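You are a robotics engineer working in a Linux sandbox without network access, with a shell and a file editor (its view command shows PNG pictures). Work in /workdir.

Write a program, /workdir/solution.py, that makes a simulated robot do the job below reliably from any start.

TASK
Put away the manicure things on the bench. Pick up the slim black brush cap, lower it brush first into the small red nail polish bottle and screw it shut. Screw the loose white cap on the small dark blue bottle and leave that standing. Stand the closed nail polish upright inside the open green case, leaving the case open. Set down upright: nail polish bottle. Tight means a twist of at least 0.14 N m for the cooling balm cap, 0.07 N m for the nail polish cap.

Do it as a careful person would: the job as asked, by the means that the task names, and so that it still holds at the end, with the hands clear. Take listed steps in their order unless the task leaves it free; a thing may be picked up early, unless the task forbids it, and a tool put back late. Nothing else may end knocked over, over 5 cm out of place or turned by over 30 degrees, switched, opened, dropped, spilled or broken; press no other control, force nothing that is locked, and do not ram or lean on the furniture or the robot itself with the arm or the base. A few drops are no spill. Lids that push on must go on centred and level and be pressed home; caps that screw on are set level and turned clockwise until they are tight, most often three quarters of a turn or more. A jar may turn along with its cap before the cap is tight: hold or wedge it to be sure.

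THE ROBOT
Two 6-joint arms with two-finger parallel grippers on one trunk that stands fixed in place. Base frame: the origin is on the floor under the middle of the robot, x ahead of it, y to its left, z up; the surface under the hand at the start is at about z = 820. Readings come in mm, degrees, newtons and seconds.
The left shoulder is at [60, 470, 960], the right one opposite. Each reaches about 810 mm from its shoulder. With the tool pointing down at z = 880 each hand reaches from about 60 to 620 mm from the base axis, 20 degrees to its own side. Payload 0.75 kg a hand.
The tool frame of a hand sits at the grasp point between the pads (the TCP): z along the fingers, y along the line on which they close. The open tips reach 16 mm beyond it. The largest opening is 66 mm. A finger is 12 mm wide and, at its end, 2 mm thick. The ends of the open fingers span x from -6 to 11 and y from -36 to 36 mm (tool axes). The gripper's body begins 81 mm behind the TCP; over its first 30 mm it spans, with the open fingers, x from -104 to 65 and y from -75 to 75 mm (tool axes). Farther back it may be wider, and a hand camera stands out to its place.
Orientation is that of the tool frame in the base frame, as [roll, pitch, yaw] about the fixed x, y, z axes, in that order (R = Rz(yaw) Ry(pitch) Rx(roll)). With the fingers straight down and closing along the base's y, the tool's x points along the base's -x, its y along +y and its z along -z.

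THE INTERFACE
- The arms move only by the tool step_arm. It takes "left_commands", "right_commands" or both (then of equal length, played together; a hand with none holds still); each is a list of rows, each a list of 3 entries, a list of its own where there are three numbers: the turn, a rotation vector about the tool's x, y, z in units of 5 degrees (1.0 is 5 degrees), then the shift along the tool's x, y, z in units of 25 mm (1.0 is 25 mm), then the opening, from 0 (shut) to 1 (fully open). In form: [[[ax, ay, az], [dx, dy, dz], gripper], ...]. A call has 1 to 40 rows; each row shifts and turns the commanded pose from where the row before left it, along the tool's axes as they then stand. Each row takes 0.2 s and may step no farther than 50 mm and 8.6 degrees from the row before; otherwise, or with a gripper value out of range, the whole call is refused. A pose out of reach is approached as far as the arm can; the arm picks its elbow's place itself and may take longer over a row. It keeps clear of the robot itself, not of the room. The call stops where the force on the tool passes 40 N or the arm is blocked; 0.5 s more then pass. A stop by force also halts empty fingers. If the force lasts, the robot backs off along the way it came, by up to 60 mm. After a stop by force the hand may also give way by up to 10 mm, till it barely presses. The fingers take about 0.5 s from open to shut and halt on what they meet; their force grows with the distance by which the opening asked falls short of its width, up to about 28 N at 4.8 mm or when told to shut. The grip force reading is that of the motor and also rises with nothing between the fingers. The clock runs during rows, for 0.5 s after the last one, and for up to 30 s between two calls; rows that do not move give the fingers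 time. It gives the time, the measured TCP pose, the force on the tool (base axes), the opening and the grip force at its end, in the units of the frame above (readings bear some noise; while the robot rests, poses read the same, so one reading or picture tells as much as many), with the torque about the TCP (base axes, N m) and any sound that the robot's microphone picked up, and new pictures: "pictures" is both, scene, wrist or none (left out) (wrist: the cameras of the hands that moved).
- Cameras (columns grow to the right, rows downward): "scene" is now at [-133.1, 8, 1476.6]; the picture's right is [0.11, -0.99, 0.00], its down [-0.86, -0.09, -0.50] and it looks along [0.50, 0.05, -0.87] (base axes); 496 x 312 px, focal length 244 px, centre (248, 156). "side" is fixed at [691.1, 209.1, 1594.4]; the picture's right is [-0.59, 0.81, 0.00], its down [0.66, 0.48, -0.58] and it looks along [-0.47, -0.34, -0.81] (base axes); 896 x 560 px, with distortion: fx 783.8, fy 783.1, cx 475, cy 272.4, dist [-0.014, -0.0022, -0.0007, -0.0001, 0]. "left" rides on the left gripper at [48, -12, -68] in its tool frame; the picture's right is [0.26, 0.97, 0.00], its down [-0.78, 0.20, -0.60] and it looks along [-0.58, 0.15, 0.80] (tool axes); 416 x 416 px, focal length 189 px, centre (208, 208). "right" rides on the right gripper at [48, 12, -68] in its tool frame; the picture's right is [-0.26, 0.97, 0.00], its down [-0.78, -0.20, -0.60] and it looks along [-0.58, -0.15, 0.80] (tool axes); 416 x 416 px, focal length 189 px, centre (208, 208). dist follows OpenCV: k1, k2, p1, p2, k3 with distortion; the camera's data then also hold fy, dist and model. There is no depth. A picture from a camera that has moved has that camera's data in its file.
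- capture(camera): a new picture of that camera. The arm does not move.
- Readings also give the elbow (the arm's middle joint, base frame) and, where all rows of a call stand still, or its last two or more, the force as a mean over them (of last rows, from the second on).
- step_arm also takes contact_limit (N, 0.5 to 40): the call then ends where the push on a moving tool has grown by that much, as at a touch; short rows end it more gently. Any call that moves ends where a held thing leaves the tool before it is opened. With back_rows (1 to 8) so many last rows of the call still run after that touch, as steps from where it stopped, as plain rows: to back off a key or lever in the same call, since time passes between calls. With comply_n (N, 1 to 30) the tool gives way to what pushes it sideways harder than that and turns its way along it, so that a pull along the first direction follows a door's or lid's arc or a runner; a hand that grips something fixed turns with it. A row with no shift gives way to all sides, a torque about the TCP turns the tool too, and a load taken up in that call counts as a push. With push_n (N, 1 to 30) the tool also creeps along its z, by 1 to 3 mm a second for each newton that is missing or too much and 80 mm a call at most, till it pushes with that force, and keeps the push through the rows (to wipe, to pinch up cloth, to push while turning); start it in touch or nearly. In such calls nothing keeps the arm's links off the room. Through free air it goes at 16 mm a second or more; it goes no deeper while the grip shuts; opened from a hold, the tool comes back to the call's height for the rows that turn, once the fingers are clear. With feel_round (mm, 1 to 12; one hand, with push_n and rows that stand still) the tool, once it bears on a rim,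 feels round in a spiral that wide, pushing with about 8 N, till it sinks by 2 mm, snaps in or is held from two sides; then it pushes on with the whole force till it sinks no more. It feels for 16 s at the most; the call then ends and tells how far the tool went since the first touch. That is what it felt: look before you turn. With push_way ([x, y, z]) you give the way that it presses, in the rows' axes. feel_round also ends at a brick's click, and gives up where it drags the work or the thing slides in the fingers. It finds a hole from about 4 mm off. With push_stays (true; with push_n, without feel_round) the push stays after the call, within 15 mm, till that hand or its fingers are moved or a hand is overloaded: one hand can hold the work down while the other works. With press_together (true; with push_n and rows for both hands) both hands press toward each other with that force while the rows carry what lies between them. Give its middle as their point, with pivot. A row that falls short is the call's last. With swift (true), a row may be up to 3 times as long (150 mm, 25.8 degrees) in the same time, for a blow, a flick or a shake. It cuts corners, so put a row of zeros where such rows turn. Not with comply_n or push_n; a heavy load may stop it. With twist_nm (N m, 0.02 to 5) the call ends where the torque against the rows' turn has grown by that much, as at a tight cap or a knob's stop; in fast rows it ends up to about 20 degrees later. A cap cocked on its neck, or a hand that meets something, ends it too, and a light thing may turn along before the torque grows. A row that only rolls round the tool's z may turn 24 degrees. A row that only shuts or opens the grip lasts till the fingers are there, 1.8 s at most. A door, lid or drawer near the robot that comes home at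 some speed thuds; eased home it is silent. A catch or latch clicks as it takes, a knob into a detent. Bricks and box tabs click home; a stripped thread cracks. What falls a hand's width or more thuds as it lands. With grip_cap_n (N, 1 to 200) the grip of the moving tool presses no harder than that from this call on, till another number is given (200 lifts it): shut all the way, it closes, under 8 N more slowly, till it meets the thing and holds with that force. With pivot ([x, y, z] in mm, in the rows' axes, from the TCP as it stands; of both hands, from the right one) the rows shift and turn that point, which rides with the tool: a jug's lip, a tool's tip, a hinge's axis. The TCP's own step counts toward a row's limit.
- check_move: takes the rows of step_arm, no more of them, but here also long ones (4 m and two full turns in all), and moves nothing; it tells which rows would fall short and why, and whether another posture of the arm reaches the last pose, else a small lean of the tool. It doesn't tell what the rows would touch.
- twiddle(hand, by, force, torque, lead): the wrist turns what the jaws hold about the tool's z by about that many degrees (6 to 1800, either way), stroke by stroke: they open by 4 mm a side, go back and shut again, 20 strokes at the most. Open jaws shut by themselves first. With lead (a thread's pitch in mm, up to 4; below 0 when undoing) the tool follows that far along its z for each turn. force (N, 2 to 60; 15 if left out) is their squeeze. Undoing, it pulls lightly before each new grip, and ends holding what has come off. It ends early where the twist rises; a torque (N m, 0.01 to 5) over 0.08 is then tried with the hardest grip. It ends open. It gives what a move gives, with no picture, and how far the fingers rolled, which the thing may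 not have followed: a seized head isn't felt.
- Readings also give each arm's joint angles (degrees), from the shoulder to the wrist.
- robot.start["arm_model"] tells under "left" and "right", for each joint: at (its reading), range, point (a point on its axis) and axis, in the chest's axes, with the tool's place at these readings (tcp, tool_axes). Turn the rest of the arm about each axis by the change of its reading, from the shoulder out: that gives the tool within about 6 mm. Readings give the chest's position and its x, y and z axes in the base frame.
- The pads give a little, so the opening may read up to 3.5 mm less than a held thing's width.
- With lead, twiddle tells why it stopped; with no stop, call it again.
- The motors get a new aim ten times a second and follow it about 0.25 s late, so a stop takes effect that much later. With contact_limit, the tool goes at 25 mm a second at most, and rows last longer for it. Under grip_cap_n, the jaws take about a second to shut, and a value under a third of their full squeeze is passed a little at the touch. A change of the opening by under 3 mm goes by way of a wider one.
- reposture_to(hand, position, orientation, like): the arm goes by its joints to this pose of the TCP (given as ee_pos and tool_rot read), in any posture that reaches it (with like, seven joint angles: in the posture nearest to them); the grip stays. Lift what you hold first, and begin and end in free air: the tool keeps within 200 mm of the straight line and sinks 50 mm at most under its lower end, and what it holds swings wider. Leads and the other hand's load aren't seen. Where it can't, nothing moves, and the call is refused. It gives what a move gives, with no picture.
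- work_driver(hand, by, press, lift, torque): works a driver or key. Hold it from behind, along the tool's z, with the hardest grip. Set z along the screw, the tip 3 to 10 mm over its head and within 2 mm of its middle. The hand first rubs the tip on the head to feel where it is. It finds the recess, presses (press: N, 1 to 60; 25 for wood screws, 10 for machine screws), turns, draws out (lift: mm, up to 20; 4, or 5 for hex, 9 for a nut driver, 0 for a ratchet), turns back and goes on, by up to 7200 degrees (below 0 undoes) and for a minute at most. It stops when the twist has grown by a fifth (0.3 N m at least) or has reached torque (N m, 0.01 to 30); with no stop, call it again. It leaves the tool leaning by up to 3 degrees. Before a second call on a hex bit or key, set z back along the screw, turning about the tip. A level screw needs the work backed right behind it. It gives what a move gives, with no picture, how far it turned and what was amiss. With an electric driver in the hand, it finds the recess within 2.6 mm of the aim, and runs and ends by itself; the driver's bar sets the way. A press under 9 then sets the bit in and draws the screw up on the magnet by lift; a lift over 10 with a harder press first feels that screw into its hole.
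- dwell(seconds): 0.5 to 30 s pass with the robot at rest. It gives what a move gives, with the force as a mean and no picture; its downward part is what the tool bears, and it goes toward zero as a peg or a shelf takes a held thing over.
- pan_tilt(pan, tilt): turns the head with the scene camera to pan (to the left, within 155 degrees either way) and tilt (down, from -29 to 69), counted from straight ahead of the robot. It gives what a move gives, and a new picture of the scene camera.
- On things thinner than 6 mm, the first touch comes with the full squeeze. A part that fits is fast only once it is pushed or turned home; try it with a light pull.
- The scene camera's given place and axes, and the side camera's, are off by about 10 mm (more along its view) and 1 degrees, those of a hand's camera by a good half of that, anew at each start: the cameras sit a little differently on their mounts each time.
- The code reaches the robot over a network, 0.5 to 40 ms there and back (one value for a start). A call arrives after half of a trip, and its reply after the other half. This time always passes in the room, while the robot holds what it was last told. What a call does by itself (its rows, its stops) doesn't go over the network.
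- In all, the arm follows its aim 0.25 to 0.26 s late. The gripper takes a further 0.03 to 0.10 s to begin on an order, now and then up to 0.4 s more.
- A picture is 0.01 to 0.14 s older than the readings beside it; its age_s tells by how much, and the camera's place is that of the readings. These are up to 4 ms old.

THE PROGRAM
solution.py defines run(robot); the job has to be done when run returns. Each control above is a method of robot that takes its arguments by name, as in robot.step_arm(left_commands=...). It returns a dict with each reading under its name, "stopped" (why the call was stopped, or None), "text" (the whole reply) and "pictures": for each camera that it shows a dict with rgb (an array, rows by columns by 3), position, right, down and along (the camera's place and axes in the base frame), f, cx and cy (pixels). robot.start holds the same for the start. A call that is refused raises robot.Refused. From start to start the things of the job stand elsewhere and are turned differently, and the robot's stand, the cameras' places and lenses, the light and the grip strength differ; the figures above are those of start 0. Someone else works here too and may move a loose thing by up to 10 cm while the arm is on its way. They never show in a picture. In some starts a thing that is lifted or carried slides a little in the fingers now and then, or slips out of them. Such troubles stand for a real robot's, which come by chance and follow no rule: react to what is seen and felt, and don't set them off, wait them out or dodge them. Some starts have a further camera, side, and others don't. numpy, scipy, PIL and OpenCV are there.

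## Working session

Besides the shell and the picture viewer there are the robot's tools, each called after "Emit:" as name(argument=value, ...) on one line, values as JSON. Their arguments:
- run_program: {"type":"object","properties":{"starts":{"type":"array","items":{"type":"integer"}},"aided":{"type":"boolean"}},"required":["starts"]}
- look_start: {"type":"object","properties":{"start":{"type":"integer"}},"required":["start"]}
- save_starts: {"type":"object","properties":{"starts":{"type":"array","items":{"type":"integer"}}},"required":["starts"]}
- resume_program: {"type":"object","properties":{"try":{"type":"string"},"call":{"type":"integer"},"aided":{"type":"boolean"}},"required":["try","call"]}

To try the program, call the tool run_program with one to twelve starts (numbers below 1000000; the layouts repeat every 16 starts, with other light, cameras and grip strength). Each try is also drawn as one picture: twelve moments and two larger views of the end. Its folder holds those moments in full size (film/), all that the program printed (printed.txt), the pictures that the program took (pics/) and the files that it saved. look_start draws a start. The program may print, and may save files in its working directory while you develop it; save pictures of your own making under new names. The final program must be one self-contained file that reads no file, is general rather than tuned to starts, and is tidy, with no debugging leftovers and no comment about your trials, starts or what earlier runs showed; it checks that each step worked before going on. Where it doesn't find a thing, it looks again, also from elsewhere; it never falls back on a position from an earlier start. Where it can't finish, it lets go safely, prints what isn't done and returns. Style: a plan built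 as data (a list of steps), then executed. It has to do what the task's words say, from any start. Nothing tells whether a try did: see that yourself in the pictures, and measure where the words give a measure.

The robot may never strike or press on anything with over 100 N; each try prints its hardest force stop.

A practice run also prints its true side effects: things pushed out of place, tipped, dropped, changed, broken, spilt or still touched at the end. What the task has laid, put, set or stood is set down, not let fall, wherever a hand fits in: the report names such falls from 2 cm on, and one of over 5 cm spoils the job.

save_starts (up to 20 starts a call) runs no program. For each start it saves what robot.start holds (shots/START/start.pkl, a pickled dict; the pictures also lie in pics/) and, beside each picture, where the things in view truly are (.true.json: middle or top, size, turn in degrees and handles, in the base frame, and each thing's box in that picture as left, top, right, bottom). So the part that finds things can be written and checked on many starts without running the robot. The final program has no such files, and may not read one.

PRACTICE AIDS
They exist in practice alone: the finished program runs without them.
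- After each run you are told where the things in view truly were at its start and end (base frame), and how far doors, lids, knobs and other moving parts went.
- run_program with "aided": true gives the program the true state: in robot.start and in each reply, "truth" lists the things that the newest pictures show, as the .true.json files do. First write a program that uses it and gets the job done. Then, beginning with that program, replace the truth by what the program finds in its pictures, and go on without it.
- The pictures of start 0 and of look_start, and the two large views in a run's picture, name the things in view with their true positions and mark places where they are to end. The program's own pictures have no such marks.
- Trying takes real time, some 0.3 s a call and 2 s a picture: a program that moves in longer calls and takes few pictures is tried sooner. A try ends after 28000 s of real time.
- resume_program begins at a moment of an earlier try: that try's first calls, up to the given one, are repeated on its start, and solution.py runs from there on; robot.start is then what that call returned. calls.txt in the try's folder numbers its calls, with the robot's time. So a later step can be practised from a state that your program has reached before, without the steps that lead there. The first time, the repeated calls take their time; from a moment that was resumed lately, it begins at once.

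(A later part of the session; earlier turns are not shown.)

Emit:
run_program(starts=[1,2,3,4], aided=true)

```text
start 1: the program ran to its end; ended at 472 s after 282 calls; force stops 0; side effects: blue vial tipped; blue vial was pushed out of place; blue vial is still touched; picture: runs/016_start1/film.png
truly, at the start (base frame, mm): nail polish bottle middle [363.0, -170.0, 837.0], turned -97.0 degrees; cooling balm bottle middle [465.0, 43.0, 854.0], turned 151.0 degrees; travel soap case top [366.0, 170.0, 823.0], turned 77.0 degrees; travel soap case lid middle [315.0, 181.0, 887.0], turned to 120.0 degrees (shut 0.0, open 140.0); travel soap case middle [366.0, 170.0, 838.0], turned 77.0 degrees; cooling balm cap middle [390.0, 0.0, 829.0], turned -90.0 degrees; nail polish cap middle [450.0, -200.0, 850.0], turned -90.0 degrees; hand soap pump middle [604.0, 250.0, 975.0], slid to -0.0 (shut 0.0, open 12.0); hand soap bottle middle [615.0, 250.0, 886.0], turned -90.0 degrees; lipstick cap middle [590.0, -270.0, 871.0], turned -90.0 degrees; mouthwash cap middle [605.0, 370.0, 982.0], turned -90.0 degrees; wax pot middle [640.0, -72.0, 864.0], turned -110.0 degrees; lipstick middle [590.0, -270.0, 853.0], turned -90.0 degrees; gel nail tip middle [690.0, 117.0, 849.0], turned -90.0 degrees; gel nail tip middle [690.0, 136.0, 849.0], turned -90.0 degrees; gel nail tip middle [690.0, 155.0, 849.0], turned -90.0 degrees
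truly, at the end (base frame, mm): nail polish bottle middle [320.0, -19.0, 837.0], turned 12.0 degrees; cooling balm bottle middle [374.0, -42.0, 926.0], turned 19.0 degrees; travel soap case top [366.0, 170.0, 823.0], turned 77.0 degrees; cooling balm cap middle [374.0, -24.0, 948.0], turned 174.0 degrees; nail polish cap middle [320.0, -19.0, 858.0], turned 19.0 degrees; travel soap case lid middle [315.0, 181.0, 887.0], turned to 120.0 degrees (shut 0.0, open 140.0); travel soap case middle [366.0, 170.0, 838.0], turned 77.0 degrees; makeup sponge middle [605.0, -200.0, 834.0]; wax pot middle [640.0, -72.0, 864.0], turned -110.0 degrees; mouthwash cap middle [605.0, 370.0, 982.0], turned -90.0 degrees; mouthwash bottle middle [605.0, 370.0, 904.0], turned -90.0 degrees; hand soap pump middle [604.0, 250.0, 975.0], slid to -0.0 (shut 0.0, open 12.0); middle bench drawer middle [510.0, 149.0, 669.0], slid to 0.0 (shut 0.0, open 400.0); gel nail tip middle [690.0, 117.0, 849.0], turned -90.0 degrees; hand soap bottle middle [615.0, 250.0, 886.0], turned -90.0 degrees; toothbrush middle [575.0, 534.0, 827.0], turned -86.0 degrees
truly, parts that move: travel soap case lid turns from 0 (shut) to 140 (open) degrees: 120 at the start, 120 to 120 on the way, 120 at the end; hand soap pump slides from 0 (shut) to 12 (open) mm: -0 at the start, -0 to -0 on the way, -0 at the end; sprung arm of the tongs turns from 0 (shut) to 12 (open) degrees: 12 at the start, 12 to 12 on the way, 12 at the end; middle bench drawer slides from 0 (shut) to 400 (open) mm: 0 at the start, 0 to 0 on the way, 0 at the end; toothbrush key slides from 0 (shut) to 3 (open) mm: -0 at the start, -0 to -0 on the way, -0 at the end; right bench drawer slides from 0 (shut) to 400 (open) mm: 0 at the start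, 0 to 0 on the way, 0 at the end; wax warmer dial turns from 0 (shut) to 180 (open) degrees: 0 at the start, 0 to 0 on the way, 0 at the end
[281 465s] TROUBLE the white cap did not get tight
[282 472s] TROUBLE the hand can't bring the blue bottle to its place
[282 472s] TROUBLE the hand can't bring the blue bottle to its place
[282 472s] TROUBLE the hand can't bring the blue bottle to its place
[282 472s] TROUBLE the hand can't bring the blue bottle to its place
[282 472s] TROUBLE the hand can't bring the blue bottle to its place

start 2: the program ran to its end; ended at 464 s after 299 calls; force stops 1, the hardest at 40 N; side effects: blue vial/cap is still touched; picture: runs/016_start2/film.png
truly, at the start (base frame, mm): nail polish bottle middle [434.0, -89.0, 837.0], turned 98.0 degrees; cooling balm bottle middle [484.0, -51.0, 854.0], turned -102.0 degrees; travel soap case top [477.0, 217.0, 823.0], turned -65.0 degrees; cooling balm cap middle [390.0, 0.0, 829.0], turned -90.0 degrees; nail polish cap middle [450.0, -200.0, 850.0], turned -90.0 degrees; travel soap case middle [477.0, 217.0, 838.0], turned -65.0 degrees; travel soap case lid middle [524.0, 239.0, 887.0], turned to 120.0 degrees (shut 0.0, open 140.0); hand soap pump middle [604.0, 250.0, 975.0], slid to -0.0 (shut 0.0, open 12.0); lipstick cap middle [590.0, -270.0, 871.0], turned -90.0 degrees; lipstick middle [590.0, -270.0, 853.0], turned -90.0 degrees; makeup sponge middle [605.0, -200.0, 834.0]; hand soap bottle middle [615.0, 250.0, 886.0], turned -90.0 degrees; mouthwash cap middle [605.0, 370.0, 982.0], turned -90.0 degrees
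truly, at the end (base frame, mm): nail polish bottle middle [316.0, 10.0, 837.0], turned -145.0 degrees; cooling balm bottle middle [447.0, -94.0, 879.0], turned 145.0 degrees; travel soap case top [477.0, 217.0, 823.0], turned -65.0 degrees; cooling balm cap middle [447.0, -93.0, 907.0], turned 76.0 degrees; nail polish cap middle [316.0, 10.0, 858.0], turned 26.0 degrees; makeup sponge middle [605.0, -200.0, 834.0]; wax pot middle [640.0, -72.0, 864.0], turned -110.0 degrees; lipstick cap middle [590.0, -270.0, 871.0], turned -90.0 degrees; lipstick middle [590.0, -270.0, 853.0], turned -90.0 degrees; travel soap case lid middle [524.0, 239.0, 887.0], turned to 120.0 degrees (shut 0.0, open 140.0); travel soap case middle [477.0, 217.0, 838.0], turned -65.0 degrees; face cream lid middle [730.0, -220.0, 866.0], turned -90.0 degrees; mouthwash cap middle [605.0, 370.0, 982.0], turned -90.0 degrees; face cream jar middle [730.0, -220.0, 844.0], turned -90.0 degrees; gel nail tip middle [690.0, 117.0, 849.0], turned -90.0 degrees; wax warmer dial middle [768.0, -45.0, 857.0], turned to 0.0 degrees (shut 0.0, open 180.0)
truly, parts that move: travel soap case lid turns from 0 (shut) to 140 (open) degrees: 120 at the start, 120 to 120 on the way, 120 at the end; hand soap pump slides from 0 (shut) to 12 (open) mm: -0 at the start, -0 to -0 on the way, -0 at the end; sprung arm of the tongs turns from 0 (shut) to 12 (open) degrees: 12 at the start, 12 to 12 on the way, 12 at the end; middle bench drawer slides from 0 (shut) to 400 (open) mm: 0 at the start, 0 to 0 on the way, 0 at the end; toothbrush key slides from 0 (shut) to 3 (open) mm: -0 at the start, -0 to -0 on the way, -0 at the end; right bench drawer slides from 0 (shut) to 400 (open) mm: 0 at the start, 0 to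 0 on the way, 0 at the end; wax warmer dial turns from 0 (shut) to 180 (open) degrees: 0 at the start, 0 to 0 on the way, 0 at the end
[202 304s] TROUBLE the blue bottle is not where it was
[216 328s] TROUBLE the blue bottle is not where it was
[233 358s] TROUBLE the blue bottle is not where it was
[295 445s] TROUBLE the thread of the white cap did not take
[297 459s] TROUBLE a move was stopped in row 31 (right hand): the force on the tool passed its limit at 40 N (the readings are from after the stop); the commanded pose is now the measured one
[299 464s] TROUBLE the blue bottle is not where it was

start 3: the program ran to its end; ended at 378 s after 217 calls; force stops 0; side effects: blue vial tipped; blue vial was pushed out of place; blue vial/cap is still touched; picture: runs/016_start3/film.png
truly, at the start (base frame, mm): nail polish bottle middle [456.0, 37.0, 837.0], turned 172.0 degrees; cooling balm bottle middle [394.0, -43.0, 854.0], turned 140.0 degrees; travel soap case top [362.0, 250.0, 823.0], turned -97.0 degrees; nail polish cap middle [400.0, -200.0, 850.0], turned -90.0 degrees; cooling balm cap middle [340.0, 0.0, 829.0], turned -90.0 degrees; travel soap case lid middle [414.0, 244.0, 887.0], turned to 120.0 degrees (shut 0.0, open 140.0); travel soap case middle [362.0, 250.0, 838.0], turned -97.0 degrees; lipstick cap middle [540.0, -270.0, 871.0], turned -90.0 degrees; makeup sponge middle [555.0, -200.0, 834.0]; lipstick middle [540.0, -270.0, 853.0], turned -90.0 degrees; hand soap pump middle [554.0, 250.0, 975.0], slid to -0.0 (shut 0.0, open 12.0); wax pot middle [590.0, -72.0, 864.0], turned -110.0 degrees; hand soap bottle middle [565.0, 250.0, 886.0], turned -90.0 degrees; mouthwash cap middle [555.0, 370.0, 982.0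], turned -90.0 degrees; face cream lid middle [680.0, -220.0, 866.0], turned -90.0 degrees; towel tongs middle [522.0, -455.0, 828.0], turned -90.0 degrees
truly, at the end (base frame, mm): nail polish bottle middle [314.0, -72.0, 837.0], turned 151.0 degrees; cooling balm bottle middle [378.0, -93.0, 836.0], turned 162.0 degrees; travel soap case top [362.0, 250.0, 823.0], turned -97.0 degrees; cooling balm cap middle [291.0, -382.0, 1008.0], turned 150.0 degrees; travel soap case lid middle [414.0, 244.0, 887.0], turned to 120.0 degrees (shut 0.0, open 140.0); hand soap pump middle [554.0, 250.0, 975.0], slid to -0.0 (shut 0.0, open 12.0); nail polish cap middle [314.0, -72.0, 858.0], turned -153.0 degrees; travel soap case middle [362.0, 250.0, 838.0], turned -97.0 degrees; hand soap bottle middle [565.0, 250.0, 886.0], turned -90.0 degrees; gel nail tip middle [640.0, 117.0, 849.0], turned -90.0 degrees; gel nail tip middle [640.0, 136.0, 849.0], turned -90.0 degrees; gel nail tip middle [640.0, 155.0, 849.0], turned -90.0 degrees; wax pot middle [590.0, -72.0, 864.0], turned -110.0 degrees; towel tongs middle [522.0, -455.0, 828.0], turned -90.0 degrees; gel nail tip middle [640.0, 174.0, 849.0], turned -90.0 degrees; lipstick cap middle [540.0, -270.0, 871.0], turned -90.0 degrees
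truly, parts that move: travel soap case lid turns from 0 (shut) to 140 (open) degrees: 120 at the start, 120 to 120 on the way, 120 at the end; hand soap pump slides from 0 (shut) to 12 (open) mm: -0 at the start, -0 to -0 on the way, -0 at the end; sprung arm of the tongs turns from 0 (shut) to 12 (open) degrees: 12 at the start, 12 to 12 on the way, 12 at the end; toothbrush key slides from 0 (shut) to 3 (open) mm: -0 at the start, -0 to -0 on the way, -0 at the end; middle bench drawer slides from 0 (shut) to 400 (open) mm: 0 at the start, 0 to 0 on the way, 0 at the end; right bench drawer slides from 0 (shut) to 400 (open) mm: 0 at the start, 0 to 0 on the way, 0 at the end; wax warmer dial turns from 0 (shut) to 180 (open) degrees: 0 at the start, 0 to 0 on the way, 0 at the end
[132 242s] TROUBLE the blue bottle is not where it was
[146 267s] TROUBLE the blue bottle is not where it was
[160 292s] TROUBLE the blue bottle is not where it was
[174 316s] TROUBLE the blue bottle is not where it was
[205 356s] TROUBLE the blue bottle is not where it was
[217 378s] TROUBLE no hand can get at the blue bottle

start 4: the program ran to its end; ended at 356 s after 236 calls; force stops 0; side effects: blue vial tipped; blue vial was pushed out of place; blue vial is still touched; picture: runs/016_start4/film.png
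truly, at the start (base frame, mm): nail polish bottle middle [462.0, -155.0, 837.0], turned 57.0 degrees; cooling balm bottle middle [391.0, -80.0, 854.0], turned 12.0 degrees; travel soap case top [395.0, 282.0, 823.0], turned -165.0 degrees; travel soap case lid middle [408.0, 232.0, 887.0], turned to 120.0 degrees (shut 0.0, open 140.0); nail polish cap middle [450.0, -200.0, 850.0], turned -90.0 degrees; cooling balm cap middle [390.0, 0.0, 829.0], turned -90.0 degrees; travel soap case middle [395.0, 282.0, 838.0], turned -165.0 degrees; hand soap pump middle [604.0, 250.0, 975.0], slid to -0.0 (shut 0.0, open 12.0); hand soap bottle middle [615.0, 250.0, 886.0], turned -90.0 degrees; lipstick cap middle [590.0, -270.0, 871.0], turned -90.0 degrees; lipstick middle [590.0, -270.0, 853.0], turned -90.0 degrees; mouthwash cap middle [605.0, 370.0, 982.0], turned -90.0 degrees; makeup sponge middle [605.0, -200.0, 834.0]; mouthwash bottle middle [605.0, 370.0, 904.0], turned -90.0 degrees; gel nail tip middle [690.0, 136.0, 849.0], turned -90.0 degrees; gel nail tip middle [690.0, 117.0, 849.0], turned -90.0 degrees
truly, at the end (base frame, mm): nail polish bottle middle [315.0, 9.0, 837.0], turned 134.0 degrees; cooling balm bottle middle [372.0, -57.0, 905.0], turned -160.0 degrees; travel soap case top [395.0, 282.0, 823.0], turned -165.0 degrees; cooling balm cap middle [372.0, -75.0, 927.0], turned -100.0 degrees; nail polish cap middle [315.0, 9.0, 858.0], turned -179.0 degrees; travel soap case lid middle [408.0, 232.0, 887.0], turned to 120.0 degrees (shut 0.0, open 140.0); wax pot middle [640.0, -72.0, 864.0], turned -110.0 degrees; makeup sponge middle [605.0, -200.0, 834.0]; lipstick cap middle [590.0, -270.0, 871.0], turned -90.0 degrees; lipstick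 middle [590.0, -270.0, 853.0], turned -90.0 degrees; middle bench drawer middle [510.0, 149.0, 669.0], slid to 0.0 (shut 0.0, open 400.0); travel soap case middle [395.0, 282.0, 838.0], turned -165.0 degrees; towel tongs middle [572.0, -455.0, 828.0], turned -90.0 degrees; gel nail tip middle [690.0, 117.0, 849.0], turned -90.0 degrees; gel nail tip middle [690.0, 136.0, 849.0], turned -90.0 degrees; sprung arm of the tongs middle [599.0, -470.0, 828.0], turned to 12.0 degrees (shut 0.0, open 12.0)
truly, parts that move: travel soap case lid turns from 0 (shut) to 140 (open) degrees: 120 at the start, 120 to 120 on the way, 120 at the end; hand soap pump slides from 0 (shut) to 12 (open) mm: -0 at the start, -0 to -0 on the way, -0 at the end; sprung arm of the tongs turns from 0 (shut) to 12 (open) degrees: 12 at the start, 12 to 12 on the way, 12 at the end; right bench drawer slides from 0 (shut) to 400 (open) mm: 0 at the start, 0 to 0 on the way, 0 at the end; middle bench drawer slides from 0 (shut) to 400 (open) mm: 0 at the start, 0 to 0 on the way, 0 at the end; toothbrush key slides from 0 (shut) to 3 (open) mm: -0 at the start, -0 to -0 on the way, -0 at the end; wax warmer dial turns from 0 (shut) to 180 (open) degrees: 0 at the start, 0 to 0 on the way, 0 at the end
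[235 349s] TROUBLE the white cap did not get tight
[236 356s] TROUBLE the hand can't bring the blue bottle to its place
[236 356s] TROUBLE the hand can't bring the blue bottle to its place
[236 356s] TROUBLE the hand can't bring the blue bottle to its place
[236 356s] TROUBLE the hand can't bring the blue bottle to its place
[236 356s] TROUBLE the hand can't bring the blue bottle to its place
```

```bash
cd /workdir; for s in 1 4; do echo "--- $s"; sed -n '/tighten the white cap/,$p' runs/016_start$s/log.txt | grep -v "  settle" | head -22 | cut -c1-170; done; echo; grep -h "twist" runs/016_start1/log.txt | head -14 | awk '{print $4,$(NF-4),$(NF-2),$(NF-1)}' | tr '\n' ';'
```

```text
--- 1
[234 389s] == tighten the white cap
[235 396s]   travel r [ 289.6 -379.3  200.2] q6 -5 F[ 8.  4. -1.] w66.0 off [-0.4  0.7  0.2] 0.1s
[237 407s]   travel l [361.2 -13.1 129.1] q6 138 F[ 14. -13.  -4.] w22.1 off [  2.6   0.8 -14.7] 0.2s
[238 411s]   travel r [363.  -99.3 136.3] q6 89 F[-9. -8.  1.] w48.9 off [ 0.1 -2.5 -4.5] 0.1s
[240 411s]  fit 0.79 blue bottle [362.  -61.4  80.6] tilt44.2 inhand[ 0.7  0.1 -5.2] a3.6 w22.1 | err[0.6 0.9 0.1] tilt44 yaw26.0 
[246 418s]   grip r [361.2 -51.6 100. ] q6 86 F[ 8.  7. -0.] w30.8
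[247 430s]   twist 100 l [352.8 -15.8 132.7] q6 38 F[  7. -11.  -1.] w19.0 False T 0.09 19.0 177.0
[248 431s]   twist 4 l [352.7 -15.8 132.7] q6 34 F[ 1. -5. -2.] w18.1 False T 0.13 19.0 176.0
[249 432s]   twist 4 l [352.6 -15.9 132.2] q6 31 F[-5.  0. -6.] w17.6 False T 0.33 19.0 176.0
[250 433s]   twist 4 l [352.3 -15.7 132.2] q6 26 F[-2. -3. -5.] w17.0 False T 0.24 19.0 176.0
[251 434s]   twist 4 l [352.3 -15.4 132.1] q6 22 F[-3. -3. -5.] w16.1 False T 0.25 19.0 176.0
[252 436s]   twist 4 l [351.9 -15.3 131.8] q6 18 F[ 0. -5. -4.] w15.4 False T 0.22 19.0 175.0
[253 437s]   twist 4 l [351.9 -15.2 131.8] q6 15 F[-3. -3. -4.] w14.5 False T 0.25 19.0 175.0
[254 438s]   twist 4 l [352.1 -15.1 131.6] q6 10 F[ 5. -9. -1.] w13.1 False T 0.10 19.0 175.0
[255 439s]   twist 4 l [352.  -14.9 131.4] q6 6 F[-3. -2. -5.] w11.8 False T 0.17 19.0 175.0
[256 440s] STOP stopped in row 3 (left hand): the held thing left the tool; the commanded pose is now the measured one
[256 440s]   twist 4 l [351.3 -14.5 131.5] q6 3 F[-7.  6. -3.] w0.0 None T 0.08 19.0 174.0
[257 442s]   grip l [352.3 -15.5 132.4] q6 2 F[ 3. -3.  2.] w40.6
[261 448s]  fit 0.33 blue bottle [361.6 -61.5  81.1] tilt44.3 inhand[ 3.  -7.   3.6] a90.1 w31.2 | err[-7.8  4.9 -1.4] tilt40 yaw19.0 FAIL
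[262 450s]   grip l [359.1   7.9 152.7] q6 165 F[-10.  10.  -3.] w40.6
[266 453s]  fit 0.26 blue bottle [361.6 -61.5  81. ] tilt44.3 inhand[ 3.  -7.   3.6] a90.1 w31.2 | err[-7.8  4.8 -1.5] tilt40 yaw19.0 FAIL
[267 454s]   grip l [359.9   8.2 153.7] q6 165 F[-10.  11.   0.] w40.6
--- 4
[180 264s] == tighten the white cap
[181 271s]   travel l [290.  379.9 197.9] q6 -4 F[ 4. -3. -4.] w65.9 off [ 0.  -0.1 -2.1] 0.1s
[183 283s]   travel r [358.2 -86.  105.3] q6 -161 F[12. 11. -4.] w22.1 off [-1.   0.2 -7. ] 0.1s
[184 288s]   travel l [363.5  -0.6 111.2] q6 102 F[ 3. -2.  6.] w49.2 off [ 4.4  1.7 -3.2] 0.1s
[186 288s]  fit 0.65 blue bottle [359.1 -38.9  54.5] tilt42.8 inhand[-0.4 -0.1 -4.4] a1.7 w22.1 | err[ 0.1  0.5 -0.4] tilt43 yaw-153.0 
[198 299s]   grip l [359.2 -47.9  76. ] q6 100 F[-7.  8. -0.] w31.0
[199 312s]   twist 100 r [359.  -90.1 107.1] q6 -62 F[ 3. -1. -5.] w19.5 False T 0.30 -179.0 -101.0
[200 313s]   twist 4 r [358.8 -89.9 107.2] q6 -59 F[ 3. -3. -5.] w19.5 False T 0.37 -179.0 -102.0
[201 314s]   twist 4 r [358.2 -89.7 107.3] q6 -54 F[ 1.  0. -4.] w19.1 False T 0.32 -179.0 -102.0
[202 315s]   twist 4 r [358.1 -89.6 107.4] q6 -50 F[-0. -4. -5.] w18.3 False T 0.14 -179.0 -101.0
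[203 317s]   twist 4 r [357.8 -89.2 107.5] q6 -46 F[ 7.  1. -3.] w17.9 False T 0.32 -179.0 -101.0
[204 318s]   twist 4 r [357.2 -89.3 107.7] q6 -42 F[-2. -2. -5.] w17.1 False T 0.36 -179.0 -101.0
[205 319s]   twist 4 r [356.7 -88.8 107.9] q6 -38 F[ 4.  1. -4.] w16.4 False T 0.25 -179.0 -101.0
[206 320s]   twist 4 r [356.4 -88.3 108. ] q6 -34 F[ 2. -1. -2.] w15.6 False T 0.25 -179.0 -101.0
[207 321s]   twist 4 r [356.1 -87.9 108.3] q6 -30 F[ 3.  2. -2.] w14.6 False T 0.32 -179.0 -101.0
[208 322s]   twist 4 r [355.6 -87.3 108.9] q6 -26 F[ 1.  1. -2.] w13.4 False T 0.23 -179.0 -101.0
[209 324s]   twist 4 r [354.8 -86.3 108.9] q6 -22 F[ 1.  2. -2.] w12.0 False T 0.15 -179.0 -101.0
[210 325s] STOP stopped in row 5 (right hand): the held thing left the tool; the commanded pose is now the measured one
[210 325s]   twist 100 r [353.3 -85.1 109.7] q6 -11 F[4. 1. 0.] w0.0 None T -0.12 -179.0 -100.0
[211 326s]   grip r [353.1 -85.  109.8] q6 -11 F[-4. -2. -1.] w41.0
[215 332s]  fit 0.25 blue bottle [359.3 -38.7  56.5] tilt43.1 inhand[ 0.8 12.7  5.8] a89.6 w30.7 | err[-12.8  -4.4  -4.5] tilt40 yaw-160.0 FAIL
[216 334s]   grip r [ 355.7 -105.   127.3] q6 -163 F[ 4.  5. -5.] w41.0

334 False 0.04 123.0;100 False 0.12 7.0;4 False 0.07 7.0;4 False 0.14 7.0;4 False 0.24 7.0;4 False 0.24 7.0;4 False 0.16 7.0;4 False 0.25 7.0;4 False 0.29 7.0;4 False 0.13 7.0;4 False 0.23 7.0;4 False 0.18 7.0;100 False 0.29 6.0;4 False 0.11 6.0;
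```

```bash
cd /workdir && echo "--- 2"; sed -n '/make room for the blue/,$p' runs/016_start2/log.txt | grep -v "  settle\|==" | cut -c1-165 | sed -n '1,14p;30,56p'; echo "--- 3"; sed -n '/make room for the blue/,$p' runs/016_start3/log.txt | grep -v "  settle\|==" | cut -c1-165 | sed -n '1,4p;20,42p'
```

```text
--- 2
[161 252s]  plan blue bottle 0.16 right lean12 q6 -5 h21 1.2s
[162 257s]   travel r [475.4 -58.3  99.8] q6 -6 F[4. 4. 7.] w49.6 off [ 2.3  2.4 13.3] 0.0s
[163 257s]  fit 0.87 blue bottle [483.  -50.4   0. ] tilt0.0 | err[0.  0.1 0.1] tilt0 yaw-102.0 
[174 267s]   grip r [483.  -50.   29.5] q6 -5 F[-16. -18.  -0.] w30.6
[176 271s]   travel r [446.2 -88.1  59.5] q6 -5 F[17. 18. -3.] w30.6 off [1.1 1.7 2. ] 0.0s
[177 271s]  fit 0.89 blue bottle [447.6 -86.8  29. ] tilt2.4 inhand[0.9 0.2 2.5] a9.4 w30.6 | err[-0.6 -0.1  0.1] tilt0 yaw-102.0 
[182 276s]   lower True r [443.9 -91.3  30.3] q6 -4 F[12. 12.  5.] w30.6
[183 278s]   grip r [442.  -93.2  27.7] q6 -4 F[9. 9. 3.] w48.7
[185 280s]  fit 0.81 blue bottle [445.5 -90.1   0. ] tilt0.0 | err[0.5 0.4 0.1] tilt0 yaw-103.0 
[185 280s]  plan white cap 0.86 right lean0 q6 5 h11 0.3s
[186 283s]   travel r [388.8  -0.2  86.9] q6 5 F[-16. -24.  -3.] w40.9 off [-0.5 -0.7  8.9] 0.0s
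[187 283s]  fit 0.92 white cap [389.5   1.    0. ] tilt0.0 | err[ 0.5  0.6 -0.3] tilt0 yaw-90.0 
[199 294s]   grip r [388.8  -0.4  15.1] q6 5 F[-3. -3. -0.] w21.6
[201 304s]   travel r [446.4 -88.7 107. ] q6 -169 F[19. 20.  3.] w21.6 off [-0.4  0.6  1.6] 0.3s
[231 358s]   travel l [274.1 -53.6  65.8] q6 91 F[-0. -5.  6.] w66.1 off [ 5.   2.  -4.2] 0.1s
[233 358s]  fit 0.92 white cap [449.1 -88.6  92.3] tilt3.5 inhand[-2.8 -0.1 -2.4] a2.3 w21.5 | err[ 0.6  0.6 -1. ] tilt1 yaw75.0 
[233 358s]  search False 2 blue bottle [440.4 -91.6   0. ] tilt0.0 | err[-4.6 -1.1  0.1] tilt0 yaw-103.0
[233 358s]  fit 0.34 blue bottle [440.4 -91.6   0. ] tilt0.0 | err[-4.6 -1.1  0.1] tilt0 yaw-103.0 FAIL
[233 358s] TROUBLE the blue bottle is not where it was
[234 364s]   travel l [290.7 377.  199.4] q6 -4 F[10. -5.  2.] w66.1 off [ 0.7 -3.  -0.6] 0.1s
[235 367s]   travel r [ 294.3 -380.5  198.7] q6 -171 F[12.  6.  3.] w21.5 off [ 4.3 -0.5 -1.3] 0.0s
[245 379s]  search True 5 blue bottle [445.9 -90.9   0. ] tilt0.0 | err[ 0.9 -0.4  0.1] tilt0 yaw-103.0
[246 382s]   travel l [295.1 376.9 201.8] q6 -4 F[11. -5.  4.] w66.1 off [ 5.1 -3.1  1.8] 0.0s
[247 388s]   travel r [449.3 -90.8 110.7] q6 -170 F[5. 5. 5.] w21.5 off [ 0.8 -1.3  4.9] 0.1s
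[248 388s]  fit 0.46 blue bottle [446.4 -89.5   0. ] tilt0.0 | err[1.4 1.  0.1] tilt0 yaw-103.0 
[249 394s]   travel l [273.3 -51.2  65.4] q6 92 F[ 1. -2.  5.] w66.1 off [-1.5  3.8 -4.6] 0.1s
[251 394s]  fit 0.82 white cap [445.8 -93.1  92.7] tilt0.8 inhand[-3.4  0.  -1.4] a2.7 w21.5 | err[ 0.7  0.4 -2.6] tilt3 yaw75.0 
[251 394s]  fit 0.55 blue bottle [446.2 -89.9   0. ] tilt0.0 | err[1.2 0.6 0.1] tilt0 yaw-103.0 
[262 401s]  fit 0.85 white cap [447.2 -89.   73.3] tilt0.6 inhand[-2.9 -0.  -2.4] a2.2 w21.6 | err[ 1.1  0.5 -1. ] tilt2 yaw75.0 
[262 401s]  fit 0.62 blue bottle [446.1 -89.7   0. ] tilt0.0 | err[1.1 0.8 0.1] tilt0 yaw-103.0 
[267 404s]  fit 0.88 white cap [446.2 -90.1  72.2] tilt0.2 inhand[-2.9 -0.  -2.4] a2.2 w21.6 | err[ 1.2  0.4 -1.1] tilt3 yaw75.0 
[267 404s]  fit 0.61 blue bottle [446.6 -89.6   0. ] tilt0.0 | err[1.6 0.9 0.1] tilt0 yaw-103.0 
[272 408s]   lower True r [450.2 -87.9  71. ] q6 -169 F[18. 19. 12.] w21.6
[274 408s]  fit 0.74 white cap [447.7 -89.1  55.4] tilt1.3 inhand[-2.9 -0.  -2.3] a2.6 w21.6 | err[ 0.6  1.3 -1.9] tilt2 yaw75.0 
[275 410s]   grip r [448.1 -90.   66.1] q6 -169 F[10. 10.  5.] w40.7
[277 412s]  fit 0.60 blue bottle [446.1 -90.6   0. ] tilt0.0 | err[1.1 0.9 0.1] tilt0 yaw-103.0 
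[277 412s]  plan blue bottle 0.01 right lean0 q6 -170 h67 0.0s
[278 418s]   travel l [294.1 378.2 201.2] q6 -6 F[11. -5.  3.] w66.1 off [ 4.1 -1.8  1.2] 0.1s
[279 419s]   travel r [446.  -90.7 127.1] q6 -170 F[24. 25.  4.] w40.7 off [-0.1 -0.1 -7.2] 0.0s
[280 419s]  fit 0.58 blue bottle [445.9 -90.7   0. ] tilt0.0 | err[0.9 0.9 0.1] tilt0 yaw-103.0 
[288 426s]   grip r [446.3 -91.   75.5] q6 -171 F[-8. -9. -1.] w21.8
--- 3
[122 216s]  plan white cap 0.29 right lean0 q6 117 h11 0.6s
[123 223s]   travel r [341.5   2.1  97.1] q6 117 F[2. 3. 6.] w41.0 off [ 2.   2.8 19.1] 0.1s
[124 223s]  fit 0.91 white cap [340.6   1.2   0. ] tilt0.0 | err[ 1.1  2.1 -0.3] tilt0 yaw-90.0 
[128 228s]   grip r [339.9   1.1  16.4] q6 117 F[2. 4. 5.] w21.7
[160 292s]  search False 1 blue bottle [393.6 -45.    0. ] tilt0.0 | err[ 0.  -1.1  0.1] tilt0 yaw140.0
[160 292s]  fit 0.32 blue bottle [393.6 -45.    0. ] tilt0.0 | err[ 0.  -1.1  0.1] tilt0 yaw140.0 FAIL
[160 292s] TROUBLE the blue bottle is not where it was
[161 295s]   travel r [ 290.2 -377.5  196. ] q6 -160 F[12.  6.  2.] w21.7 off [ 0.2  2.5 -4. ] 0.0s
[171 307s]  search True 5 blue bottle [393.8 -44.8   0. ] tilt0.0 | err[ 0.3 -0.9  0.1] tilt0 yaw140.0
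[172 311s]   travel l [292.6 377.6 200. ] q6 -2 F[10. -6.  3.] w44.4 off [ 2.6 -2.4  0. ] 0.0s
[173 316s]   travel r [396.1 -44.6 111. ] q6 -160 F[5. 7. 5.] w21.7 off [1.9 0.  4.3] 0.2s
[174 316s]  search False 1 blue bottle [393.8 -44.8   0. ] tilt0.0 | err[ 0.3 -0.9  0.1] tilt0 yaw140.0
[174 316s]  fit 0.23 blue bottle [393.8 -44.8   0. ] tilt0.0 | err[ 0.3 -0.9  0.1] tilt0 yaw140.0 FAIL
[174 316s] TROUBLE the blue bottle is not where it was
[175 320s]   travel r [ 290.3 -379.9  197.6] q6 -161 F[11.  6.  2.] w21.7 off [ 0.3  0.1 -2.4] 0.0s
[185 332s]  search True 5 blue bottle [394.2 -44.7   0. ] tilt0.0 | err[ 0.6 -0.8  0.1] tilt0 yaw140.0
[186 335s]   travel l [293.1 378.6 201.8] q6 -2 F[10. -5.  3.] w44.4 off [ 3.1 -1.4  1.8] 0.0s
[187 340s]   travel r [398.9 -44.7 111.3] q6 -160 F[5. 6. 4.] w21.7 off [ 4.4 -0.2  4.5] 0.2s
[188 340s]  fit 0.47 blue bottle [394.6 -42.9   0. ] tilt0.0 | err[1.1 1.  0.1] tilt0 yaw140.0 
[189 347s]   travel l [227.1  -0.3  66.2] q6 104 F[ 0. -4.  5.] w65.8 off [ 3.1  3.6 -3.8] 0.1s
[191 347s]  fit 0.95 white cap [397.4 -45.6  90.4] tilt3.3 inhand[-1.5 -0.1  0.4] a3.0 w21.7 | err[ 0.4  1.  -2. ] tilt0 yaw-179.0 
[191 347s]  fit 0.49 blue bottle [393.  -43.8   0. ] tilt0.0 | err[-0.5  0.1  0.1] tilt0 yaw140.0 
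[195 350s]  fit 0.90 white cap [393.2 -43.7  72.1] tilt0.7 inhand[-1.6  0.   0.5] a3.0 w21.7 | err[ 0.7  1.3 -2.2] tilt4 yaw-179.0 
[195 350s]  fit 0.49 blue bottle [393.9 -43.3   0. ] tilt0.0 | err[0.3 0.6 0.1] tilt0 yaw140.0 
[205 356s]  fit 0.91 white cap [393.7 -43.6  72.9] tilt0.9 inhand[-1.6 -0.   0.5] a3.0 w21.7 | err[ 0.3  1.3 -2.4] tilt4 yaw-179.0 
[205 356s]  search False 2 blue bottle [393.9 -43.3   0. ] tilt0.0 | err[0.3 0.6 0.1] tilt0 yaw140.0
[205 356s]  fit 0.43 blue bottle [393.9 -43.3   0. ] tilt0.0 | err[0.3 0.6 0.1] tilt0 yaw140.0 FAIL
```

```bash
cd /workdir; ls; wc -l src/*.py dev/*.py
```

```text
__pycache__
dev
pics
runs
shots
solution.py
src
start0
v
   148 src/a_geom.py
   201 src/b_robot.py
   270 src/c_calib.py
   174 src/d_shapes.py
    90 src/e_search.py
    63 src/f_space.py
   176 src/g_world.py
   214 src/h_hands.py
   311 src/i_job.py
    13 dev/a1.py
    16 dev/a10.py
    11 dev/a11.py
     8 dev/a12.py
    16 dev/a13.py
    23 dev/a14.py
    20 dev/a15.py
    10 dev/a16.py
    10 dev/a17.py
    25 dev/a2.py
    75 dev/a3.py
    39 dev/a4.py
    39 dev/a5.py
    17 dev/a6.py
    12 dev/a7.py
    16 dev/a8.py
    45 dev/a9.py
    84 dev/ba.py
    58 dev/base.py
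    25 dev/e1.py
    25 dev/e10.py
    17 dev/e11.py
    18 dev/e2.py
    22 dev/e3.py
    14 dev/e4.py
    12 dev/e5.py
    13 dev/e6.py
    20 dev/e7.py
    12 dev/e8.py
    23 dev/e9.py
    25 dev/lib.py
   123 dev/old_d_shapes.py
     8 dev/sub.py
   115 dev/trace.py
     9 dev/truth.py
    39 dev/x.py
  2704 total
```

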